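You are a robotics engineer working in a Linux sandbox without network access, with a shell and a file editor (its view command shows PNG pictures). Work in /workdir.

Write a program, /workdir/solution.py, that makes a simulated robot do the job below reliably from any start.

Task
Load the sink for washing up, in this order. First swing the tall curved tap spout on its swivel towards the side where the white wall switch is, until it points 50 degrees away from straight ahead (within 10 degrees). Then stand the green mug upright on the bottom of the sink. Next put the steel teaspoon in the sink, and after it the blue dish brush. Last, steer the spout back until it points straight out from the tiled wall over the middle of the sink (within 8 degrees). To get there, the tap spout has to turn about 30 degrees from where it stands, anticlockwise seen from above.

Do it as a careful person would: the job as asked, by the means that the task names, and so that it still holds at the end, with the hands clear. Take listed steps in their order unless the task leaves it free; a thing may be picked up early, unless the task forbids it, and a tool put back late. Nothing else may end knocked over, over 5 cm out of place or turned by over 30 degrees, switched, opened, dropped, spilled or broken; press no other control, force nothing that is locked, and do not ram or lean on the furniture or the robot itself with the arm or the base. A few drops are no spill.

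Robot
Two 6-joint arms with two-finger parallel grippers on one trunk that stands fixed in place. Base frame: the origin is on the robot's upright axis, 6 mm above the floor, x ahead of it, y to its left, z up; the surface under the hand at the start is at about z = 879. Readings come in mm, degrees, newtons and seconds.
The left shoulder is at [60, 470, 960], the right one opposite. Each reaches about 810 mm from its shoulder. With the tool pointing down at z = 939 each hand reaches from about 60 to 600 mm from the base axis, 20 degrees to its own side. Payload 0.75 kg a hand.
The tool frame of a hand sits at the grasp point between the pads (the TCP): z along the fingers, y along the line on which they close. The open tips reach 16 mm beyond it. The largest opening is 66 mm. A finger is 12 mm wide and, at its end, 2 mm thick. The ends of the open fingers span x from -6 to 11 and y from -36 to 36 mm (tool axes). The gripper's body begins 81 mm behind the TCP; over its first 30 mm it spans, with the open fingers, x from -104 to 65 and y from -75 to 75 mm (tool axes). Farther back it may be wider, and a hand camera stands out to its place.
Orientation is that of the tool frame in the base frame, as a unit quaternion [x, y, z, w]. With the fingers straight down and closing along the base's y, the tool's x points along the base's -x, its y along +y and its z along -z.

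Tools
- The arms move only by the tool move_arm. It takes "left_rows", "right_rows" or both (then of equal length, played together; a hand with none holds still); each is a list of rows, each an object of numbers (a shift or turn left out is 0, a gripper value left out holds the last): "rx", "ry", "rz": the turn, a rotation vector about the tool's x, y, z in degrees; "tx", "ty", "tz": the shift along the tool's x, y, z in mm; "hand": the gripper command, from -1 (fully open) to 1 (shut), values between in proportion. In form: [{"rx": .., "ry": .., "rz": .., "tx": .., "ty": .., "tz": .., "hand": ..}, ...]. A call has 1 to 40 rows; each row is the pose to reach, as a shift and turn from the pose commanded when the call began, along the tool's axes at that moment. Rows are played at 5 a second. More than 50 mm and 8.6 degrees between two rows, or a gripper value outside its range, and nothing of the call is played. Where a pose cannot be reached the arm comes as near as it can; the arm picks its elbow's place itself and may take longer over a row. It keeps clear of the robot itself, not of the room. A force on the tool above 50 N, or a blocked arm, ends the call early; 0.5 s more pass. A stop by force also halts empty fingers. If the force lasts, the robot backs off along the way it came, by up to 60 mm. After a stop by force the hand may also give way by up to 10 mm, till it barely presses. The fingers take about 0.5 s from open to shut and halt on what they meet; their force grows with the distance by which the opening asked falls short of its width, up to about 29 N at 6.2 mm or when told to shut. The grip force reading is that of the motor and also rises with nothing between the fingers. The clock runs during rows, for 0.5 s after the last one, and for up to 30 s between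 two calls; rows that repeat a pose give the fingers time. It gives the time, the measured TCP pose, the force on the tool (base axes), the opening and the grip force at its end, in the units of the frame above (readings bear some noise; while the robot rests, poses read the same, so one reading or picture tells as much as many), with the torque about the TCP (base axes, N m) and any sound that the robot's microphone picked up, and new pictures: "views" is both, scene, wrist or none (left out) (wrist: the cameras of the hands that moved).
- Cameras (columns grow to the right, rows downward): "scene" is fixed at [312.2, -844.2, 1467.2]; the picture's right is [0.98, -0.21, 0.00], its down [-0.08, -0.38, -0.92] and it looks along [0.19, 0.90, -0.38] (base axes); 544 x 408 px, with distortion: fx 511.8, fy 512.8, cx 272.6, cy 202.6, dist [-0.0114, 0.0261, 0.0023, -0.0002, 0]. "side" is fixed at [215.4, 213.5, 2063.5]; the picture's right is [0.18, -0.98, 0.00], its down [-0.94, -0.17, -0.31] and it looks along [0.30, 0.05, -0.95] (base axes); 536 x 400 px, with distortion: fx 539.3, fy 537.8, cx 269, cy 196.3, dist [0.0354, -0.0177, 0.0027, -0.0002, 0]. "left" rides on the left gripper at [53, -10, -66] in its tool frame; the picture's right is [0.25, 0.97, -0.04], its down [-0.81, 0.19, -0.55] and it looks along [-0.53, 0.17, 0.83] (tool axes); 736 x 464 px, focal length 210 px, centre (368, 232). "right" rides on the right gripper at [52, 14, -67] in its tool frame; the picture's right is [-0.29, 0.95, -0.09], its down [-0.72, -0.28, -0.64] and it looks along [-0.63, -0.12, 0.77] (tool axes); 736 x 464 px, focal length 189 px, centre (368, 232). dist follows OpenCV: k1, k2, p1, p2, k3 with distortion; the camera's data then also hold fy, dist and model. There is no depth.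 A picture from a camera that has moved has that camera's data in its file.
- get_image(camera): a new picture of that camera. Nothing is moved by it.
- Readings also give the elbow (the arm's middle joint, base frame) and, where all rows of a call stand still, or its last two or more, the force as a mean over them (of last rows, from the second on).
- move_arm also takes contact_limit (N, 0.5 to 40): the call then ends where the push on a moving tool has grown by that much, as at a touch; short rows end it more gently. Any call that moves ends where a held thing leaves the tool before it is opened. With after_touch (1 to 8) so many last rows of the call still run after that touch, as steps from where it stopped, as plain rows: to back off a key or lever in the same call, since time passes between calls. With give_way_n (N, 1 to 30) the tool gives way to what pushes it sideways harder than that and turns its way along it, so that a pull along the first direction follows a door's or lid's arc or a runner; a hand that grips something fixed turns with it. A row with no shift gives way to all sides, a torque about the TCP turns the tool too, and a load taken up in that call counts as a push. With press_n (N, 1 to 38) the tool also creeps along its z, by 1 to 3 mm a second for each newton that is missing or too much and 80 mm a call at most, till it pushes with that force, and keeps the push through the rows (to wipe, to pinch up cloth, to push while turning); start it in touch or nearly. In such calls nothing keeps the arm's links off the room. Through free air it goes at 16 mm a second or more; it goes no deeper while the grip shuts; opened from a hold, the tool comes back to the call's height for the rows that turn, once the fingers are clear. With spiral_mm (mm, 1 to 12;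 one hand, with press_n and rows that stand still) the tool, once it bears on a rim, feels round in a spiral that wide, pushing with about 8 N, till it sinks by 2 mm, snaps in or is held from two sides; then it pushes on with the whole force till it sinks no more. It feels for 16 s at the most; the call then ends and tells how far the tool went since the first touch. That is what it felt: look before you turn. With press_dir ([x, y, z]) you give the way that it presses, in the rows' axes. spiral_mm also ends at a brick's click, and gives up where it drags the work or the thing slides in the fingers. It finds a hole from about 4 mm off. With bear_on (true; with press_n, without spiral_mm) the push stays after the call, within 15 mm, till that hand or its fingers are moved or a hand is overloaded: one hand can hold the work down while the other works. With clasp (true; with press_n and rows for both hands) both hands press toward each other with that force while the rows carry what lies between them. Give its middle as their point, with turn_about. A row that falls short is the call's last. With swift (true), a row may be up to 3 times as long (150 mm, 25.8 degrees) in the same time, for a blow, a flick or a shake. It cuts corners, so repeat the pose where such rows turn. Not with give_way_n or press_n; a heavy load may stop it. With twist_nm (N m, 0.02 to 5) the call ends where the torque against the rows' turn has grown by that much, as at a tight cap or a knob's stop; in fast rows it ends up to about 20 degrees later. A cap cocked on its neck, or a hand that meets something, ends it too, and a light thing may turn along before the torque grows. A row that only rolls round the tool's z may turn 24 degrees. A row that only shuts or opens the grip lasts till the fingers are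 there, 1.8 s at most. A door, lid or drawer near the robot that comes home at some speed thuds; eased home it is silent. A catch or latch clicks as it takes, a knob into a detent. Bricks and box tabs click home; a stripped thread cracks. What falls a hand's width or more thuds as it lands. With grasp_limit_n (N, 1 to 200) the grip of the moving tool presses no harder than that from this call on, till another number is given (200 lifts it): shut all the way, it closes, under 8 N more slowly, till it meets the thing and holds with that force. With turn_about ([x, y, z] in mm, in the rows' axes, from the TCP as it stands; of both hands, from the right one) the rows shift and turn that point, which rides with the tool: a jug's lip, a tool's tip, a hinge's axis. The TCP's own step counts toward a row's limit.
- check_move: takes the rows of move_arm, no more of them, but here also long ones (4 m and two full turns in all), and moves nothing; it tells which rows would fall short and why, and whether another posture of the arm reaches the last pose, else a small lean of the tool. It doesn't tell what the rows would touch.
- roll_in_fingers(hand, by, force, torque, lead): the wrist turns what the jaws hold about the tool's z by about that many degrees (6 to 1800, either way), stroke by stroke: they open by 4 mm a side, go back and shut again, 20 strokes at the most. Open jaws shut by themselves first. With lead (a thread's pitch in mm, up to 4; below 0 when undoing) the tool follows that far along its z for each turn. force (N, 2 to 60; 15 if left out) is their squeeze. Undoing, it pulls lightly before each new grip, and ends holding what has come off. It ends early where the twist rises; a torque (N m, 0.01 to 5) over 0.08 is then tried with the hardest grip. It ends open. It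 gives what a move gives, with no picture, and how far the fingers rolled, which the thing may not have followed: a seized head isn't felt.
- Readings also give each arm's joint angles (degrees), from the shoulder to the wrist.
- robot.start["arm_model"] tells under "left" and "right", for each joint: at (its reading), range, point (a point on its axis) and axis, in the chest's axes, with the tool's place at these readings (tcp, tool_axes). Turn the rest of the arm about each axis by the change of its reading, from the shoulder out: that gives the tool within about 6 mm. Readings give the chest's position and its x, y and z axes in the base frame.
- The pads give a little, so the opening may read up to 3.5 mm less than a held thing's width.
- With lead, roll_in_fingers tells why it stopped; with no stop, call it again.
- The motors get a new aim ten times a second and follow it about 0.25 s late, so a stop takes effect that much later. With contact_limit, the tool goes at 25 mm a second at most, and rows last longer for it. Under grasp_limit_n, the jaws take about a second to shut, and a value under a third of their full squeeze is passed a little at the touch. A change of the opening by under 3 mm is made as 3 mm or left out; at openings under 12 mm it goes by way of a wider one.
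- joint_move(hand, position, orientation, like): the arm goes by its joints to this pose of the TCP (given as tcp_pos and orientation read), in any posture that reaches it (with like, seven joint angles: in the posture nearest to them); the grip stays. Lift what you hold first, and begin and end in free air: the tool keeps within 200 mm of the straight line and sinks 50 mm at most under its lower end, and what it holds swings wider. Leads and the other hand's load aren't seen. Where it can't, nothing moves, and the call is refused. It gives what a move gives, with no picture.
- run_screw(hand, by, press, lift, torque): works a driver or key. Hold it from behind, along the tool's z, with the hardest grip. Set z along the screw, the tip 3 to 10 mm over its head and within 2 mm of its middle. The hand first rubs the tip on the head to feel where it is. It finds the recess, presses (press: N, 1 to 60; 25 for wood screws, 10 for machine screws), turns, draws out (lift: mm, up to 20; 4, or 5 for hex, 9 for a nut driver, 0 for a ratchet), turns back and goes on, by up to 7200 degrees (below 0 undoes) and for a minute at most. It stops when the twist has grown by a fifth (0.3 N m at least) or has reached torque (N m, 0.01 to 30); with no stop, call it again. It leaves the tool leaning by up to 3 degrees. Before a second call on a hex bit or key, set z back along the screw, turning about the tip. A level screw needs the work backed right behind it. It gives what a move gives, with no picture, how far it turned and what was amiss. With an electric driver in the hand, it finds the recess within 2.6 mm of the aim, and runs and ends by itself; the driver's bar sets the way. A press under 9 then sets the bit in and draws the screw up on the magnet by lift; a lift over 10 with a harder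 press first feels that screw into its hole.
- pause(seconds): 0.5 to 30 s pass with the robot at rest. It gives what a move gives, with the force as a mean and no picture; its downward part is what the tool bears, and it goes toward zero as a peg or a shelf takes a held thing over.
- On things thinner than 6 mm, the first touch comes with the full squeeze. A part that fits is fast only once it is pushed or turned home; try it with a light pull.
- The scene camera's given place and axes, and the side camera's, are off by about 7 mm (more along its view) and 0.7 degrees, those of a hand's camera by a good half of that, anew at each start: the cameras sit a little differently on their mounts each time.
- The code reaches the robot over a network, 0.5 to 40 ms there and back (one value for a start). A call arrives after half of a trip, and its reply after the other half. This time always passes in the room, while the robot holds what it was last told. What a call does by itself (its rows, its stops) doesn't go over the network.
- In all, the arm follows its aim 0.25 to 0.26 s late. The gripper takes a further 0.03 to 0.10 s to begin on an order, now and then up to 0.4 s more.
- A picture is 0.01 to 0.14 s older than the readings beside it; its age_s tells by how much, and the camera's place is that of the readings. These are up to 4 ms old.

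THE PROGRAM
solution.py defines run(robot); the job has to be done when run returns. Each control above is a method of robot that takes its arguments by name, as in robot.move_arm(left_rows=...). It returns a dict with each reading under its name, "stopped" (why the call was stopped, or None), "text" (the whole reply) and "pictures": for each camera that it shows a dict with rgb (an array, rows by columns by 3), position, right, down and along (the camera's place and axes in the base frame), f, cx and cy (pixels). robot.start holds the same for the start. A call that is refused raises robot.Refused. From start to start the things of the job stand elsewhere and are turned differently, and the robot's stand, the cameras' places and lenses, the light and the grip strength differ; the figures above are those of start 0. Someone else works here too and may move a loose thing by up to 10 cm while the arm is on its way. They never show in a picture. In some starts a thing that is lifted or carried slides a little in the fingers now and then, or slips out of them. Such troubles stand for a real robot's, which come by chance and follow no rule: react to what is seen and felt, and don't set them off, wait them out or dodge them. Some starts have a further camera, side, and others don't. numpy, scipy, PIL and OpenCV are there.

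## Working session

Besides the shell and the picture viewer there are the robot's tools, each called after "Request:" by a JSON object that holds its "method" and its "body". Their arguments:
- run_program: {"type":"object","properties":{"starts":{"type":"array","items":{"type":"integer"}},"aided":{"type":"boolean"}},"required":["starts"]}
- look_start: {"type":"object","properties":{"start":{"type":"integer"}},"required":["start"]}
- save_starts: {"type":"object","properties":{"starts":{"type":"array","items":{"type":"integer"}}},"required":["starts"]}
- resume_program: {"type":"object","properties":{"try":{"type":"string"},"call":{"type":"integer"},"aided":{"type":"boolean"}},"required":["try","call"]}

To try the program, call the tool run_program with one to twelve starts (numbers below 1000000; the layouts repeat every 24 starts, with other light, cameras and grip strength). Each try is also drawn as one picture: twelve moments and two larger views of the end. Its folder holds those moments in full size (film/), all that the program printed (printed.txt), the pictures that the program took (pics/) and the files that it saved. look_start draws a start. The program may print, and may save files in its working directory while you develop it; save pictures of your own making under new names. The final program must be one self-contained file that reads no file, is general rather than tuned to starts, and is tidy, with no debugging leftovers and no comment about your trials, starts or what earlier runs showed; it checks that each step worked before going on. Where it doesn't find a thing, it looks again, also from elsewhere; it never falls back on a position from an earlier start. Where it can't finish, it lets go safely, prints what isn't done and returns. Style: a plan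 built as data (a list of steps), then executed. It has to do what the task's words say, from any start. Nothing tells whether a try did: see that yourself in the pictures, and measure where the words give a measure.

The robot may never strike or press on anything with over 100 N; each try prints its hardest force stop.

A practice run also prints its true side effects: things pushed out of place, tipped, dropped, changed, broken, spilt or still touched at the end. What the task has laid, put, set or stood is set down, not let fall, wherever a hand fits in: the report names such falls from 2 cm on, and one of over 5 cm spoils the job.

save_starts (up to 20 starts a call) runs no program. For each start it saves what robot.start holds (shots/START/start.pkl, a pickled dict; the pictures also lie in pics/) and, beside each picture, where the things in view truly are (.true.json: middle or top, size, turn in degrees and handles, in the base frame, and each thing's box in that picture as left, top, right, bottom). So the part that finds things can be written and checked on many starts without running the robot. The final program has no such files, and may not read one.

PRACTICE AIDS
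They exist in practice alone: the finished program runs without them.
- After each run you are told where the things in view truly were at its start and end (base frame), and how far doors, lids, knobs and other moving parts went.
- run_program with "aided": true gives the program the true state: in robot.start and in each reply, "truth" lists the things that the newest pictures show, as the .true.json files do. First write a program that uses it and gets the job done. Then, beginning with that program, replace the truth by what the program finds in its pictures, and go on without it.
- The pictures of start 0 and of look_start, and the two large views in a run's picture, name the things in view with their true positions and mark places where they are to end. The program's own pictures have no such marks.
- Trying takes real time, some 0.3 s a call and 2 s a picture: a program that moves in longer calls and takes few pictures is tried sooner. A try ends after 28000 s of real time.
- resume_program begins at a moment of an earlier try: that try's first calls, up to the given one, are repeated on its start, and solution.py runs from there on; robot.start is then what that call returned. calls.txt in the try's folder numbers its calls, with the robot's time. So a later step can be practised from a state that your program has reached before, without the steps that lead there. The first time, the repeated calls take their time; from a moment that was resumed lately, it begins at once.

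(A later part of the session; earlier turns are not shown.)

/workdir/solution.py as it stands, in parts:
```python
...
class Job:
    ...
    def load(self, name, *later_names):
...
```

Request:
{"method": "resume_program", "body": {"try": "024_start72275", "call": 57, "aided": true}}

```text
start 72275: the program ran to its end; ended at 145 s after 2 calls; force stops 0; side effects: mug is still touched; picture: runs/026_start72275/film.png
truly, at the start (base frame, mm): tap spout middle [745.0, -120.0, 1164.0], turned to 20.0 degrees (shut 0.0, open 60.0); mug middle [334.0, 227.0, 938.0], turned -8.0 degrees; sink bowl inside top [583.0, -95.0, 722.0], turned -89.0 degrees; teaspoon middle [677.0, 326.0, 895.0], turned 31.0 degrees; dish brush middle [395.0, -528.0, 911.0], turned 16.0 degrees; sponge middle [463.0, 442.0, 908.0]
truly, at the end (base frame, mm): tap spout middle [768.0, -151.0, 1164.0], turned to 48.7 degrees (shut 0.0, open 60.0); mug middle [400.0, 136.0, 965.0], turned 92.0 degrees; sink bowl inside top [583.0, -95.0, 722.0], turned -89.0 degrees; teaspoon middle [677.0, 326.0, 895.0], turned 31.0 degrees; dish brush middle [395.0, -528.0, 911.0], turned 16.0 degrees; sponge middle [463.0, 442.0, 908.0]; plug middle [815.0, 91.0, 908.0], turned -91.0 degrees
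truly, parts that move: tap spout turns from 0 (shut) to 60 (open) degrees: 20 at the start, 20 to 48.7 on the way, 48.7 at the end
t: 145.4
left_tcp_pos: [430.0, 116.8, 1024.1]
left_orientation: [0.734, 0.678, -0.037, 0.018]
left_force: [-19.7, 16.0, -11.3]
left_wrist_torque: [0.08, 0.13, -0.1]
left_gripper_width: 3.4
left_grasp_force: 32.8
left_joint angles: [41.9, 31.7, 0.0, 50.8, 4.4, 95.9, -52.2]
left_elbow: [215.1, 331.0, 1184.1]
right_tcp_pos: [274.7, -470.3, 1090.1]
right_orientation: [0.001, 1.0, 0.0, 0.002]
right_force: [12.6, 0.3, 5.2]
right_wrist_torque: [0.12, -0.41, 0.07]
right_gripper_width: 65.8
right_grasp_force: 0.1
right_joint angles: [0.0, -27.1, 0.0, 110.3, 0.0, 96.7, 0.0]
right_elbow: [-23.9, -469.9, 1254.1]
left joints allow a turn about the tool's z of: [120.0, -220.0]
chest position: [-0.1, 0.1, 959.9]
chest axes: [[1.0, 0.0, -0.0001], [0.0, 1.0, 0.0], [0.0001, 0.0, 1.0]]
scene {'name': 'mug', 'centre': [400.0, 136.0, 965.0], 'size': [108.0, 90.0, 92.0], 'yaw': 92.0, 'tilt': 4, 'foot_top_z': [915.0, 1015.0], 'handles': [[434.0, 181.0, 975.0]]}
scene {'name': 'sink bowl inside', 'top': [583.0, -95.0, 722.0], 'size': [436.0, 346.0], 'yaw': -89.0}
left {'name': 'mug', 'centre': [400.0, 136.0, 965.0], 'size': [108.0, 90.0, 92.0], 'yaw': 92.0, 'tilt': 4, 'foot_top_z': [915.0, 1015.0], 'handles': [[434.0, 181.0, 975.0]]}
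left {'name': 'sink bowl inside', 'top': [583.0, -95.0, 722.0], 'size': [436.0, 346.0], 'yaw': -89.0}
```

```bash
cd /workdir && cp old/solution_v3.py solution.py && cmp solution.py runs/024_start72275/solution.py && echo restored; ls runs | tail -3
```

```text
restored
024_start96050
025_start72275
026_start72275
```

Request:
{"method": "run_program", "body": {"starts": [24012,48037,96062,120087,240112,360137,480162,600187,720212,840237,960262,72287]}}

```text
start 24012: the program ran to its end; ended at 431 s after 199 calls; force stops 0; side effects: none; picture: runs/027_start24012/film.png
truly, at the start (base frame, mm): tap spout middle [779.0, -143.0, 1150.0], turned to 20.0 degrees (shut 0.0, open 60.0); mug middle [313.0, 191.0, 924.0], turned -62.0 degrees; sink bowl inside top [616.0, -136.0, 708.0], turned -83.0 degrees; teaspoon middle [443.0, 302.0, 882.0], turned -99.0 degrees; dish brush middle [536.0, -447.0, 898.0], turned 1.0 degrees; sponge middle [301.0, 339.0, 894.0]; surface spray trigger middle [660.0, 572.0, 1103.0], turned to -0.0 degrees (shut 0.0, open 20.0); surface spray middle [634.0, 546.0, 1013.0], turned -135.0 degrees
truly, at the end (base frame, mm): tap spout middle [772.0, -117.0, 1150.0], turned to -0.5 degrees (shut 0.0, open 60.0); mug middle [543.0, -30.0, 754.0], turned 50.0 degrees; sink bowl inside top [616.0, -136.0, 708.0], turned -83.0 degrees; teaspoon middle [556.0, -246.0, 712.0], turned -144.0 degrees; dish brush middle [613.0, -213.0, 728.0], turned -43.0 degrees; sponge middle [301.0, 339.0, 894.0]; surface spray middle [634.0, 546.0, 1013.0], turned -135.0 degrees; surface spray trigger middle [660.0, 572.0, 1103.0], turned to -0.0 degrees (shut 0.0, open 20.0)
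truly, parts that move: tap spout turns from 0 (shut) to 60 (open) degrees: 20 at the start, -0.5 to 49 on the way, -0.5 at the end; surface spray trigger turns from 0 (shut) to 20 (open) degrees: -0 at the start, -0 to -0 on the way, -0 at the end; tap lever turns from 0 (shut) to 40 (open) degrees: 0 at the start, 0 to 0 on the way, 0 at the end; top sink counter drawer slides from 0 (shut) to 475 (open) mm: 0 at the start, 0 to 0 on the way, 0 at the end; left sink counter sink cupboard door turns from 0 (shut) to 94 (open) degrees: 0 at the start, 0 to 0 on the way, 0 at the end; right sink counter sink cupboard door turns from 0 (shut) to 94 (open) degrees: 0 at the start, 0 to 0 on the way, 0 at the end
Setback while trying to stand the mug in the sink: the left arm stopped in row 4 (left hand): the held thing left the tool; the commanded pose is now the measured one
All steps are done.

start 48037: the program ran to its end; ended at 418 s after 185 calls; force stops 0; side effects: none; picture: runs/027_start48037/film.png
truly, at the start (base frame, mm): tap spout middle [722.0, -192.0, 1158.0], turned to 20.0 degrees (shut 0.0, open 60.0); mug middle [494.0, 203.0, 931.0], turned -88.0 degrees; sink bowl inside top [561.0, -157.0, 715.0], turned -93.0 degrees; teaspoon middle [646.0, 294.0, 889.0], turned 11.0 degrees; dish brush middle [512.0, -523.0, 905.0], turned 177.0 degrees; sponge middle [469.0, 381.0, 902.0]; surface spray trigger middle [650.0, 600.0, 1111.0], turned to -0.0 degrees (shut 0.0, open 20.0); surface spray middle [669.0, 569.0, 1020.0], turned -57.0 degrees
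truly, at the end (base frame, mm): tap spout middle [718.0, -166.0, 1158.0], turned to 0.7 degrees (shut 0.0, open 60.0); mug middle [509.0, -57.0, 761.0], turned -86.0 degrees; sink bowl inside top [561.0, -157.0, 715.0], turned -93.0 degrees; teaspoon middle [481.0, -259.0, 719.0], turned 118.0 degrees; dish brush middle [594.0, -273.0, 735.0], turned -155.0 degrees; sponge middle [469.0, 381.0, 902.0]; surface spray trigger middle [650.0, 600.0, 1111.0], turned to -0.0 degrees (shut 0.0, open 20.0); surface spray middle [669.0, 569.0, 1020.0], turned -57.0 degrees
truly, parts that move: tap spout turns from 0 (shut) to 60 (open) degrees: 20 at the start, 0.7 to 49.2 on the way, 0.7 at the end; surface spray trigger turns from 0 (shut) to 20 (open) degrees: -0 at the start, -0 to -0 on the way, -0 at the end; tap lever turns from 0 (shut) to 40 (open) degrees: 0 at the start, 0 to 0 on the way, 0 at the end
Setback while trying to put the teaspoon in the sink: the teaspoon is not where it was
All steps are done.

start 96062: the program ran to its end; ended at 394 s after 160 calls; force stops 0; side effects: none; picture: runs/027_start96062/film.png
truly, at the start (base frame, mm): tap spout middle [700.0, 392.0, 1165.0], turned to 20.0 degrees (shut 0.0, open 60.0); mug middle [422.0, 711.0, 939.0], turned 22.0 degrees; sink bowl inside top [537.0, 406.0, 722.0], turned -85.0 degrees; teaspoon middle [549.0, 897.0, 896.0], turned -164.0 degrees; dish brush middle [590.0, 23.0, 912.0], turned -112.0 degrees; dishwasher program dial middle [291.0, -318.0, 774.0], turned to 0.0 degrees (shut 0.0, open 240.0)
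truly, at the end (base frame, mm): tap spout middle [693.0, 420.0, 1165.0], turned to -1.1 degrees (shut 0.0, open 60.0); mug middle [595.0, 535.0, 769.0], turned -21.0 degrees; sink bowl inside top [537.0, 406.0, 722.0], turned -85.0 degrees; teaspoon middle [476.0, 367.0, 726.0], turned 154.0 degrees; dish brush middle [550.0, 275.0, 742.0], turned -171.0 degrees; dishwasher program dial middle [291.0, -318.0, 774.0], turned to 0.0 degrees (shut 0.0, open 240.0)
truly, parts that move: tap spout turns from 0 (shut) to 60 (open) degrees: 20 at the start, -1.1 to 50.2 on the way, -1.1 at the end; dishwasher program dial turns from 0 (shut) to 240 (open) degrees: 0 at the start, 0 to 0 on the way, 0 at the end; tap lever turns from 0 (shut) to 40 (open) degrees: 0 at the start, 0 to 0 on the way, 0 at the end; surface spray trigger turns from 0 (shut) to 20 (open) degrees: -0 at the start, -0 to -0 on the way, -0 at the end; top sink counter drawer slides from 0 (shut) to 475 (open) mm: 0 at the start, 0 to 0 on the way, 0 at the end; second sink counter drawer slides from 0 (shut) to 475 (open) mm: 0 at the start, 0 to 0 on the way, 0 at the end; sink light switch slides from 0 (shut) to 10 (open) mm: 10 at the start, 10 to 10 on the way, 10 at the end
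All steps are done.

start 120087: the program ran to its end; ended at 361 s after 160 calls; force stops 0; side effects: none; picture: runs/027_start120087/film.png
truly, at the start (base frame, mm): tap spout middle [707.0, -134.0, 1149.0], turned to 20.0 degrees (shut 0.0, open 60.0); mug middle [366.0, 189.0, 923.0], turned -47.0 degrees; sink bowl inside top [544.0, -111.0, 707.0], turned -89.0 degrees; teaspoon middle [594.0, 271.0, 880.0], turned -30.0 degrees; dish brush middle [439.0, -477.0, 897.0], turned -62.0 degrees; sponge middle [298.0, 436.0, 893.0]
truly, at the end (base frame, mm): tap spout middle [701.0, -107.0, 1149.0], turned to 0.1 degrees (shut 0.0, open 60.0); mug middle [494.0, -15.0, 753.0], turned -91.0 degrees; sink bowl inside top [544.0, -111.0, 707.0], turned -89.0 degrees; teaspoon middle [514.0, -169.0, 710.0], turned 88.0 degrees; dish brush middle [538.0, -237.0, 726.0], turned -10.0 degrees; sponge middle [298.0, 436.0, 893.0]; top sink counter drawer middle [462.0, 571.0, 749.0], slid to 0.0 (shut 0.0, open 475.0)
truly, parts that move: tap spout turns from 0 (shut) to 60 (open) degrees: 20 at the start, 0.1 to 48.8 on the way, 0.1 at the end; top sink counter drawer slides from 0 (shut) to 475 (open) mm: 0 at the start, 0 to 0 on the way, 0 at the end; surface spray trigger turns from 0 (shut) to 20 (open) degrees: -0 at the start, -0 to -0 on the way, -0 at the end; tap lever turns from 0 (shut) to 40 (open) degrees: 0 at the start, 0 to 0 on the way, 0 at the end; left sink counter sink cupboard door turns from 0 (shut) to 94 (open) degrees: 0 at the start, 0 to 0 on the way, 0 at the end; second sink counter drawer slides from 0 (shut) to 475 (open) mm: 0 at the start, 0 to 0 on the way, 0 at the end; right sink counter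 sink cupboard door turns from 0 (shut) to 94 (open) degrees: 0 at the start, 0 to 0 on the way, 0 at the end
Setback while trying to put the teaspoon in the sink: the teaspoon is not where it was
All steps are done.

start 240112: the program ran to its end; ended at 389 s after 160 calls; force stops 0; side effects: none; picture: runs/027_start240112/film.png
truly, at the start (base frame, mm): tap spout middle [726.0, 336.0, 1155.0], turned to 20.0 degrees (shut 0.0, open 60.0); mug middle [408.0, 713.0, 929.0], turned -48.0 degrees; sink bowl inside top [563.0, 353.0, 712.0], turned -86.0 degrees; teaspoon middle [560.0, 709.0, 886.0], turned -109.0 degrees; dish brush middle [551.0, -19.0, 902.0], turned 62.0 degrees; dishwasher program dial middle [305.0, -367.0, 764.0], turned to 0.0 degrees (shut 0.0, open 240.0)
truly, at the end (base frame, mm): tap spout middle [720.0, 363.0, 1155.0], turned to -0.4 degrees (shut 0.0, open 60.0); mug middle [484.0, 228.0, 759.0], turned -61.0 degrees; sink bowl inside top [563.0, 353.0, 712.0], turned -86.0 degrees; teaspoon middle [480.0, 451.0, 716.0], turned 135.0 degrees; dish brush middle [555.0, 435.0, 732.0], turned -131.0 degrees; dishwasher program dial middle [305.0, -367.0, 764.0], turned to 0.0 degrees (shut 0.0, open 240.0)
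truly, parts that move: tap spout turns from 0 (shut) to 60 (open) degrees: 20 at the start, -0.4 to 49.5 on the way, -0.4 at the end; dishwasher program dial turns from 0 (shut) to 240 (open) degrees: 0 at the start, 0 to 0 on the way, 0 at the end; tap lever turns from 0 (shut) to 40 (open) degrees: 0 at the start, 0 to 0 on the way, 0 at the end; left sink counter sink cupboard door turns from 0 (shut) to 94 (open) degrees: 0 at the start, 0 to 0 on the way, 0 at the end
Setback while trying to stand the mug in the sink: the mug is not where it was
All steps are done.

start 360137: the program ran to its end; ended at 398 s after 175 calls; force stops 0; side effects: none; picture: runs/027_start360137/film.png
truly, at the start (base frame, mm): tap spout middle [746.0, -149.0, 1162.0], turned to 20.0 degrees (shut 0.0, open 60.0); mug middle [490.0, 279.0, 936.0], turned 17.0 degrees; sink bowl inside top [585.0, -118.0, 720.0], turned -92.0 degrees; teaspoon middle [638.0, 259.0, 894.0], turned 52.0 degrees; dish brush middle [360.0, -469.0, 910.0], turned 150.0 degrees; sponge middle [364.0, 398.0, 906.0]; surface spray trigger middle [665.0, 694.0, 1115.0], turned to -0.0 degrees (shut 0.0, open 20.0)
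truly, at the end (base frame, mm): tap spout middle [742.0, -122.0, 1162.0], turned to 0.2 degrees (shut 0.0, open 60.0); mug middle [501.0, -36.0, 766.0], turned -130.0 degrees; sink bowl inside top [585.0, -118.0, 720.0], turned -92.0 degrees; teaspoon middle [514.0, -168.0, 724.0], turned 87.0 degrees; dish brush middle [572.0, -239.0, 740.0], turned -167.0 degrees; sponge middle [364.0, 398.0, 906.0]; top sink counter drawer middle [538.0, 567.0, 762.0], slid to 0.0 (shut 0.0, open 475.0)
truly, parts that move: tap spout turns from 0 (shut) to 60 (open) degrees: 20 at the start, 0.2 to 49.2 on the way, 0.2 at the end; surface spray trigger turns from 0 (shut) to 20 (open) degrees: -0 at the start, -0 to -0 on the way, -0 at the end; top sink counter drawer slides from 0 (shut) to 475 (open) mm: 0 at the start, 0 to 0 on the way, 0 at the end; tap lever turns from 0 (shut) to 40 (open) degrees: 0 at the start, 0 to 0 on the way, 0 at the end; left sink counter sink cupboard door turns from 0 (shut) to 94 (open) degrees: 0 at the start, 0 to 0 on the way, 0 at the end; second sink counter drawer slides from 0 (shut) to 475 (open) mm: 0 at the start, 0 to 0 on the way, 0 at the end; right sink counter sink cupboard door turns from 0 (shut) to 94 (open) degrees: 0 at the start, 0 to 0 on the way, 0 at the end
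All steps are done.

start 480162: the program ran to its end; ended at 403 s after 169 calls; force stops 0; side effects: none; picture: runs/027_start480162/film.png
truly, at the start (base frame, mm): tap spout middle [697.0, 253.0, 1148.0], turned to 20.0 degrees (shut 0.0, open 60.0); mug middle [312.0, 599.0, 922.0], turned 67.0 degrees; sink bowl inside top [534.0, 272.0, 706.0], turned -87.0 degrees; teaspoon middle [600.0, 732.0, 879.0], turned -113.0 degrees; dish brush middle [577.0, -139.0, 895.0], turned -14.0 degrees; dishwasher program dial middle [268.0, -445.0, 757.0], turned to 0.0 degrees (shut 0.0, open 240.0); dish rack middle [647.0, -447.0, 938.0], turned -87.0 degrees
truly, at the end (base frame, mm): tap spout middle [691.0, 279.0, 1148.0], turned to 0.7 degrees (shut 0.0, open 60.0); mug middle [625.0, 175.0, 752.0], turned -67.0 degrees; sink bowl inside top [534.0, 272.0, 706.0], turned -87.0 degrees; teaspoon middle [551.0, 392.0, 709.0], turned -138.0 degrees; dish brush middle [480.0, 267.0, 725.0], turned 98.0 degrees; dishwasher program dial middle [268.0, -445.0, 757.0], turned to 0.0 degrees (shut 0.0, open 240.0); sponge middle [377.0, 738.0, 892.0]; dish rack middle [647.0, -447.0, 938.0], turned -87.0 degrees
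truly, parts that move: tap spout turns from 0 (shut) to 60 (open) degrees: 20 at the start, 0.7 to 50.1 on the way, 0.7 at the end; dishwasher program dial turns from 0 (shut) to 240 (open) degrees: 0 at the start, 0 to 0 on the way, 0 at the end; top sink counter drawer slides from 0 (shut) to 475 (open) mm: 0 at the start, 0 to 0 on the way, 0 at the end; surface spray trigger turns from 0 (shut) to 20 (open) degrees: -0 at the start, -0 to -0 on the way, -0 at the end; tap lever turns from 0 (shut) to 40 (open) degrees: 0 at the start, 0 to 0 on the way, 0 at the end; left sink counter sink cupboard door turns from 0 (shut) to 94 (open) degrees: 0 at the start, 0 to 0 on the way, 0 at the end; sink light switch slides from 0 (shut) to 10 (open) mm: 10 at the start, 10 to 10 on the way, 10 at the end
Setback while trying to put the teaspoon in the sink: the teaspoon is not where it was
All steps are done.

start 600187: the program ran to its end; ended at 348 s after 152 calls; force stops 0; side effects: none; picture: runs/027_start600187/film.png
truly, at the start (base frame, mm): tap spout middle [751.0, -97.0, 1157.0], turned to 20.0 degrees (shut 0.0, open 60.0); mug middle [611.0, 263.0, 930.0], turned -91.0 degrees; sink bowl inside top [589.0, -71.0, 714.0], turned -90.0 degrees; teaspoon middle [651.0, 393.0, 888.0], turned -81.0 degrees; dish brush middle [408.0, -459.0, 904.0], turned -33.0 degrees; sponge middle [479.0, 404.0, 901.0]; surface spray trigger middle [626.0, 689.0, 1110.0], turned to -0.0 degrees (shut 0.0, open 20.0); surface spray middle [651.0, 663.0, 1019.0], turned -47.0 degrees
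truly, at the end (base frame, mm): tap spout middle [746.0, -70.0, 1157.0], turned to -0.3 degrees (shut 0.0, open 60.0); mug middle [475.0, 46.0, 760.0], turned 140.0 degrees; sink bowl inside top [589.0, -71.0, 714.0], turned -90.0 degrees; teaspoon middle [516.0, -187.0, 718.0], turned 84.0 degrees; dish brush middle [578.0, -125.0, 734.0], turned -10.0 degrees; sponge middle [479.0, 404.0, 901.0]; surface spray middle [651.0, 663.0, 1019.0], turned -47.0 degrees; dishwasher program dial middle [290.0, -774.0, 765.0], turned to 0.0 degrees (shut 0.0, open 240.0)
truly, parts that move: tap spout turns from 0 (shut) to 60 (open) degrees: 20 at the start, -0.3 to 49.5 on the way, -0.3 at the end; surface spray trigger turns from 0 (shut) to 20 (open) degrees: -0 at the start, -0 to -0 on the way, -0 at the end; dishwasher program dial turns from 0 (shut) to 240 (open) degrees: 0 at the start, 0 to 0 on the way, 0 at the end; tap lever turns from 0 (shut) to 40 (open) degrees: 0 at the start, 0 to 0 on the way, 0 at the end; left sink counter sink cupboard door turns from 0 (shut) to 94 (open) degrees: 0 at the start, 0 to 0 on the way, 0 at the end; right sink counter sink cupboard door turns from 0 (shut) to 94 (open) degrees: 0 at the start, 0 to 0 on the way, 0 at the end
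All steps are done.

start 720212: the program ran to its end; ended at 373 s after 162 calls; force stops 0; side effects: none; picture: runs/027_start720212/film.png
truly, at the start (base frame, mm): tap spout middle [720.0, -154.0, 1156.0], turned to 20.0 degrees (shut 0.0, open 60.0); mug middle [375.0, 223.0, 930.0], turned 147.0 degrees; sink bowl inside top [561.0, -115.0, 714.0], turned -95.0 degrees; teaspoon middle [586.0, 380.0, 887.0], turned 127.0 degrees; dish brush middle [334.0, -470.0, 904.0], turned -115.0 degrees; sponge middle [496.0, 426.0, 900.0]
truly, at the end (base frame, mm): tap spout middle [717.0, -128.0, 1156.0], turned to 0.1 degrees (shut 0.0, open 60.0); mug middle [460.0, -10.0, 760.0], turned 148.0 degrees; sink bowl inside top [561.0, -115.0, 714.0], turned -95.0 degrees; teaspoon middle [549.0, -237.0, 717.0], turned -51.0 degrees; dish brush middle [504.0, -190.0, 733.0], turned 44.0 degrees; sponge middle [496.0, 426.0, 900.0]
truly, parts that move: tap spout turns from 0 (shut) to 60 (open) degrees: 20 at the start, 0.1 to 48.6 on the way, 0.1 at the end; surface spray trigger turns from 0 (shut) to 20 (open) degrees: -0 at the start, -0 to -0 on the way, -0 at the end; tap lever turns from 0 (shut) to 40 (open) degrees: 0 at the start, 0 to 0 on the way, 0 at the end; top sink counter drawer slides from 0 (shut) to 475 (open) mm: 0 at the start, 0 to 0 on the way, 0 at the end; left sink counter sink cupboard door turns from 0 (shut) to 94 (open) degrees: 0 at the start, 0 to 0 on the way, 0 at the end; second sink counter drawer slides from 0 (shut) to 475 (open) mm: 0 at the start, 0 to 0 on the way, 0 at the end; right sink counter sink cupboard door turns from 0 (shut) to 94 (open) degrees: 0 at the start, 0 to 0 on the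 way, 0 at the end
Setback while trying to stand the mug in the sink: the mug is not where it was
All steps are done.

start 840237: the program ran to its end; ended at 405 s after 165 calls; force stops 0; side effects: none; picture: runs/027_start840237/film.png
truly, at the start (base frame, mm): tap spout middle [703.0, -103.0, 1148.0], turned to 20.0 degrees (shut 0.0, open 60.0); mug middle [413.0, 368.0, 921.0], turned -109.0 degrees; sink bowl inside top [542.0, -70.0, 705.0], turned -93.0 degrees; teaspoon middle [509.0, 248.0, 880.0], turned 20.0 degrees; dish brush middle [482.0, -448.0, 895.0], turned 77.0 degrees; sponge middle [544.0, 481.0, 892.0]
truly, at the end (base frame, mm): tap spout middle [699.0, -78.0, 1148.0], turned to 0.9 degrees (shut 0.0, open 60.0); mug middle [507.0, 59.0, 751.0], turned 131.0 degrees; sink bowl inside top [542.0, -70.0, 705.0], turned -93.0 degrees; teaspoon middle [481.0, -165.0, 709.0], turned -153.0 degrees; dish brush middle [539.0, -137.0, 725.0], turned 118.0 degrees; sponge middle [544.0, 481.0, 892.0]
truly, parts that move: tap spout turns from 0 (shut) to 60 (open) degrees: 20 at the start, 0.9 to 50 on the way, 0.9 at the end; surface spray trigger turns from 0 (shut) to 20 (open) degrees: -0 at the start, -0 to -0 on the way, -0 at the end; dishwasher program dial turns from 0 (shut) to 240 (open) degrees: 0 at the start, 0 to 0 on the way, 0 at the end; tap lever turns from 0 (shut) to 40 (open) degrees: 0 at the start, 0 to 0 on the way, 0 at the end
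All steps are done.

start 960262: the program ran to its end; ended at 363 s after 155 calls; force stops 0; side effects: none; picture: runs/027_start960262/film.png
truly, at the start (base frame, mm): tap spout middle [714.0, -259.0, 1162.0], turned to 20.0 degrees (shut 0.0, open 60.0); mug middle [339.0, 103.0, 936.0], turned 110.0 degrees; sink bowl inside top [552.0, -233.0, 720.0], turned -90.0 degrees; teaspoon middle [560.0, 102.0, 893.0], turned -90.0 degrees; dish brush middle [351.0, -655.0, 910.0], turned 166.0 degrees; sponge middle [371.0, 275.0, 906.0]; surface spray middle [665.0, 578.0, 1025.0], turned -148.0 degrees; surface spray trigger middle [696.0, 598.0, 1115.0], turned to -0.0 degrees (shut 0.0, open 20.0)
truly, at the end (base frame, mm): tap spout middle [709.0, -232.0, 1162.0], turned to -0.1 degrees (shut 0.0, open 60.0); mug middle [531.0, -124.0, 766.0], turned 119.0 degrees; sink bowl inside top [552.0, -233.0, 720.0], turned -90.0 degrees; teaspoon middle [471.0, -283.0, 723.0], turned 53.0 degrees; dish brush middle [554.0, -368.0, 740.0], turned -171.0 degrees; sponge middle [371.0, 275.0, 906.0]; surface spray middle [665.0, 578.0, 1025.0], turned -148.0 degrees; surface spray trigger middle [696.0, 598.0, 1115.0], turned to -0.0 degrees (shut 0.0, open 20.0)
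truly, parts that move: tap spout turns from 0 (shut) to 60 (open) degrees: 20 at the start, -0.1 to 48.8 on the way, -0.1 at the end; surface spray trigger turns from 0 (shut) to 20 (open) degrees: -0 at the start, -0 to -0 on the way, -0 at the end; tap lever turns from 0 (shut) to 40 (open) degrees: 0 at the start, 0 to 0 on the way, 0 at the end; right sink counter sink cupboard door turns from 0 (shut) to 94 (open) degrees: 0 at the start, 0 to 0 on the way, 0 at the end; left sink counter sink cupboard door turns from 0 (shut) to 94 (open) degrees: 0 at the start, 0 to 0 on the way, 0 at the end
All steps are done.

start 72287: the program ran to its end; ended at 465 s after 193 calls; force stops 0; side effects: none; picture: runs/027_start72287/film.png
truly, at the start (base frame, mm): tap spout middle [764.0, -242.0, 1167.0], turned to 20.0 degrees (shut 0.0, open 60.0); mug middle [401.0, 190.0, 940.0], turned -127.0 degrees; sink bowl inside top [606.0, -197.0, 724.0], turned -96.0 degrees; teaspoon middle [613.0, 185.0, 898.0], turned -177.0 degrees; dish brush middle [368.0, -571.0, 914.0], turned -151.0 degrees; sponge middle [558.0, 371.0, 911.0]
truly, at the end (base frame, mm): tap spout middle [762.0, -215.0, 1167.0], turned to 0.3 degrees (shut 0.0, open 60.0); mug middle [650.0, -331.0, 770.0], turned 64.0 degrees; sink bowl inside top [606.0, -197.0, 724.0], turned -96.0 degrees; teaspoon middle [526.0, -278.0, 728.0], turned 143.0 degrees; dish brush middle [573.0, -147.0, 744.0], turned -150.0 degrees; sponge middle [558.0, 371.0, 911.0]
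truly, parts that move: tap spout turns from 0 (shut) to 60 (open) degrees: 20 at the start, 0.3 to 49.4 on the way, 0.3 at the end; top sink counter drawer slides from 0 (shut) to 475 (open) mm: 0 at the start, 0 to 0 on the way, 0 at the end; surface spray trigger turns from 0 (shut) to 20 (open) degrees: -0 at the start, -0 to -0 on the way, -0 at the end; tap lever turns from 0 (shut) to 40 (open) degrees: 0 at the start, 0 to 0 on the way, 0 at the end; second sink counter drawer slides from 0 (shut) to 475 (open) mm: 0 at the start, 0 to 0 on the way, 0 at the end; right sink counter sink cupboard door turns from 0 (shut) to 94 (open) degrees: 0 at the start, 0 to 0 on the way, 0 at the end; left sink counter sink cupboard door turns from 0 (shut) to 94 (open) degrees: 0 at the start, 0 to 0 on the way, 0 at the end
Setback while trying to stand the mug in the sink: the mug is not where it was
All steps are done.
```

```bash
cd /workdir && cmp solution.py runs/027_start72287/solution.py && cmp solution.py runs/022_start108/solution.py && echo identical; grep -l -E "left the tool|slipped out" runs/02[2347]_*/printed.txt; grep -L "All steps are done" runs/02[2347]_*/printed.txt; python3 - <<'EOF'
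import glob, json
from PIL import Image, ImageDraw
W=Image.new('RGB',(1472,696))
for i,d in enumerate(sorted(glob.glob('runs/027_*'))):
    pics=sorted(glob.glob(d+'/pics/*.json'))
    low=[p for p in pics if json.load(open(p)).get('position',[0,0,9999])[2]<930]
    im=Image.open(low[-1][:-5]+'.png').resize((368,232)); ImageDraw.Draw(im).text((4,4),d[14:],fill='yellow')
    W.paste(im,(368*(i%4),232*(i//4)))
W.save('v/m.png')
EOF
```

```text
identical
runs/022_start110/printed.txt
runs/022_start112/printed.txt
runs/023_start127/printed.txt
runs/024_start72275/printed.txt
runs/027_start24012/printed.txt
runs/024_start72275/printed.txt
```

View /workdir/v/m.png

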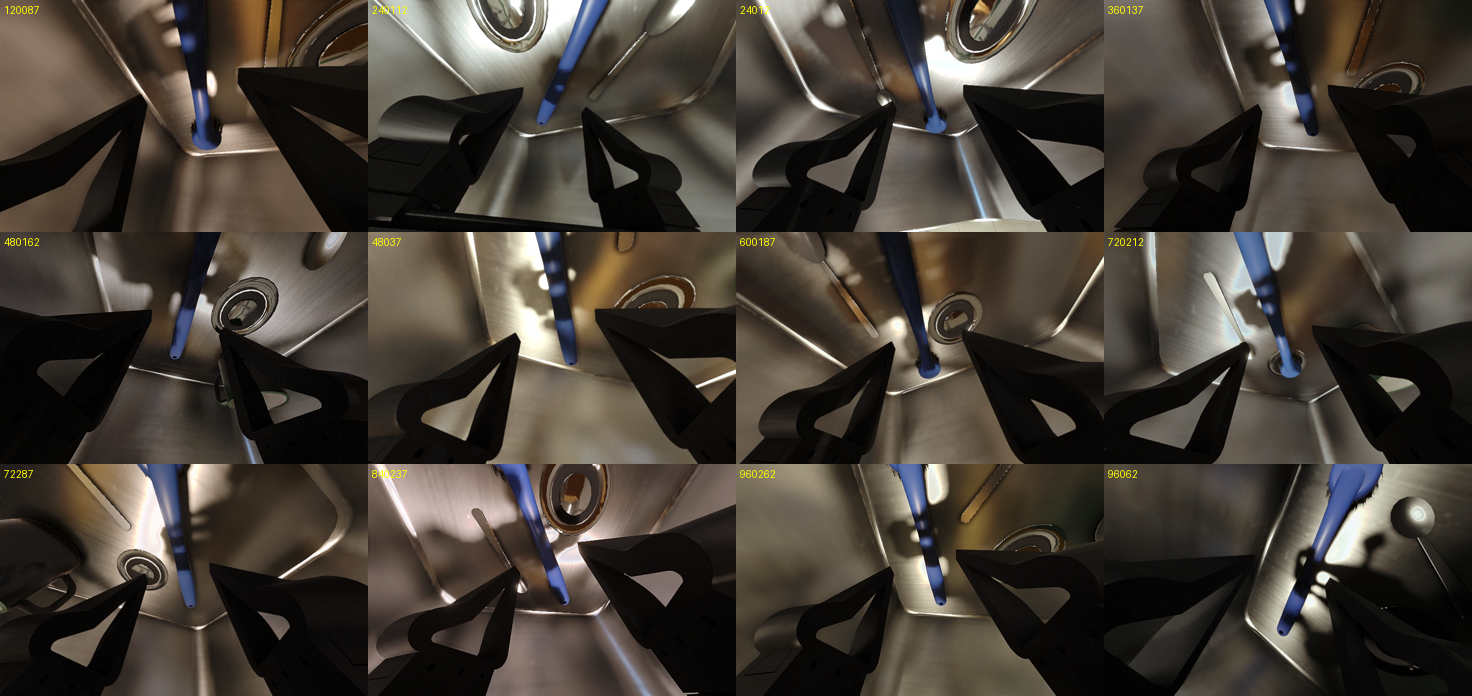

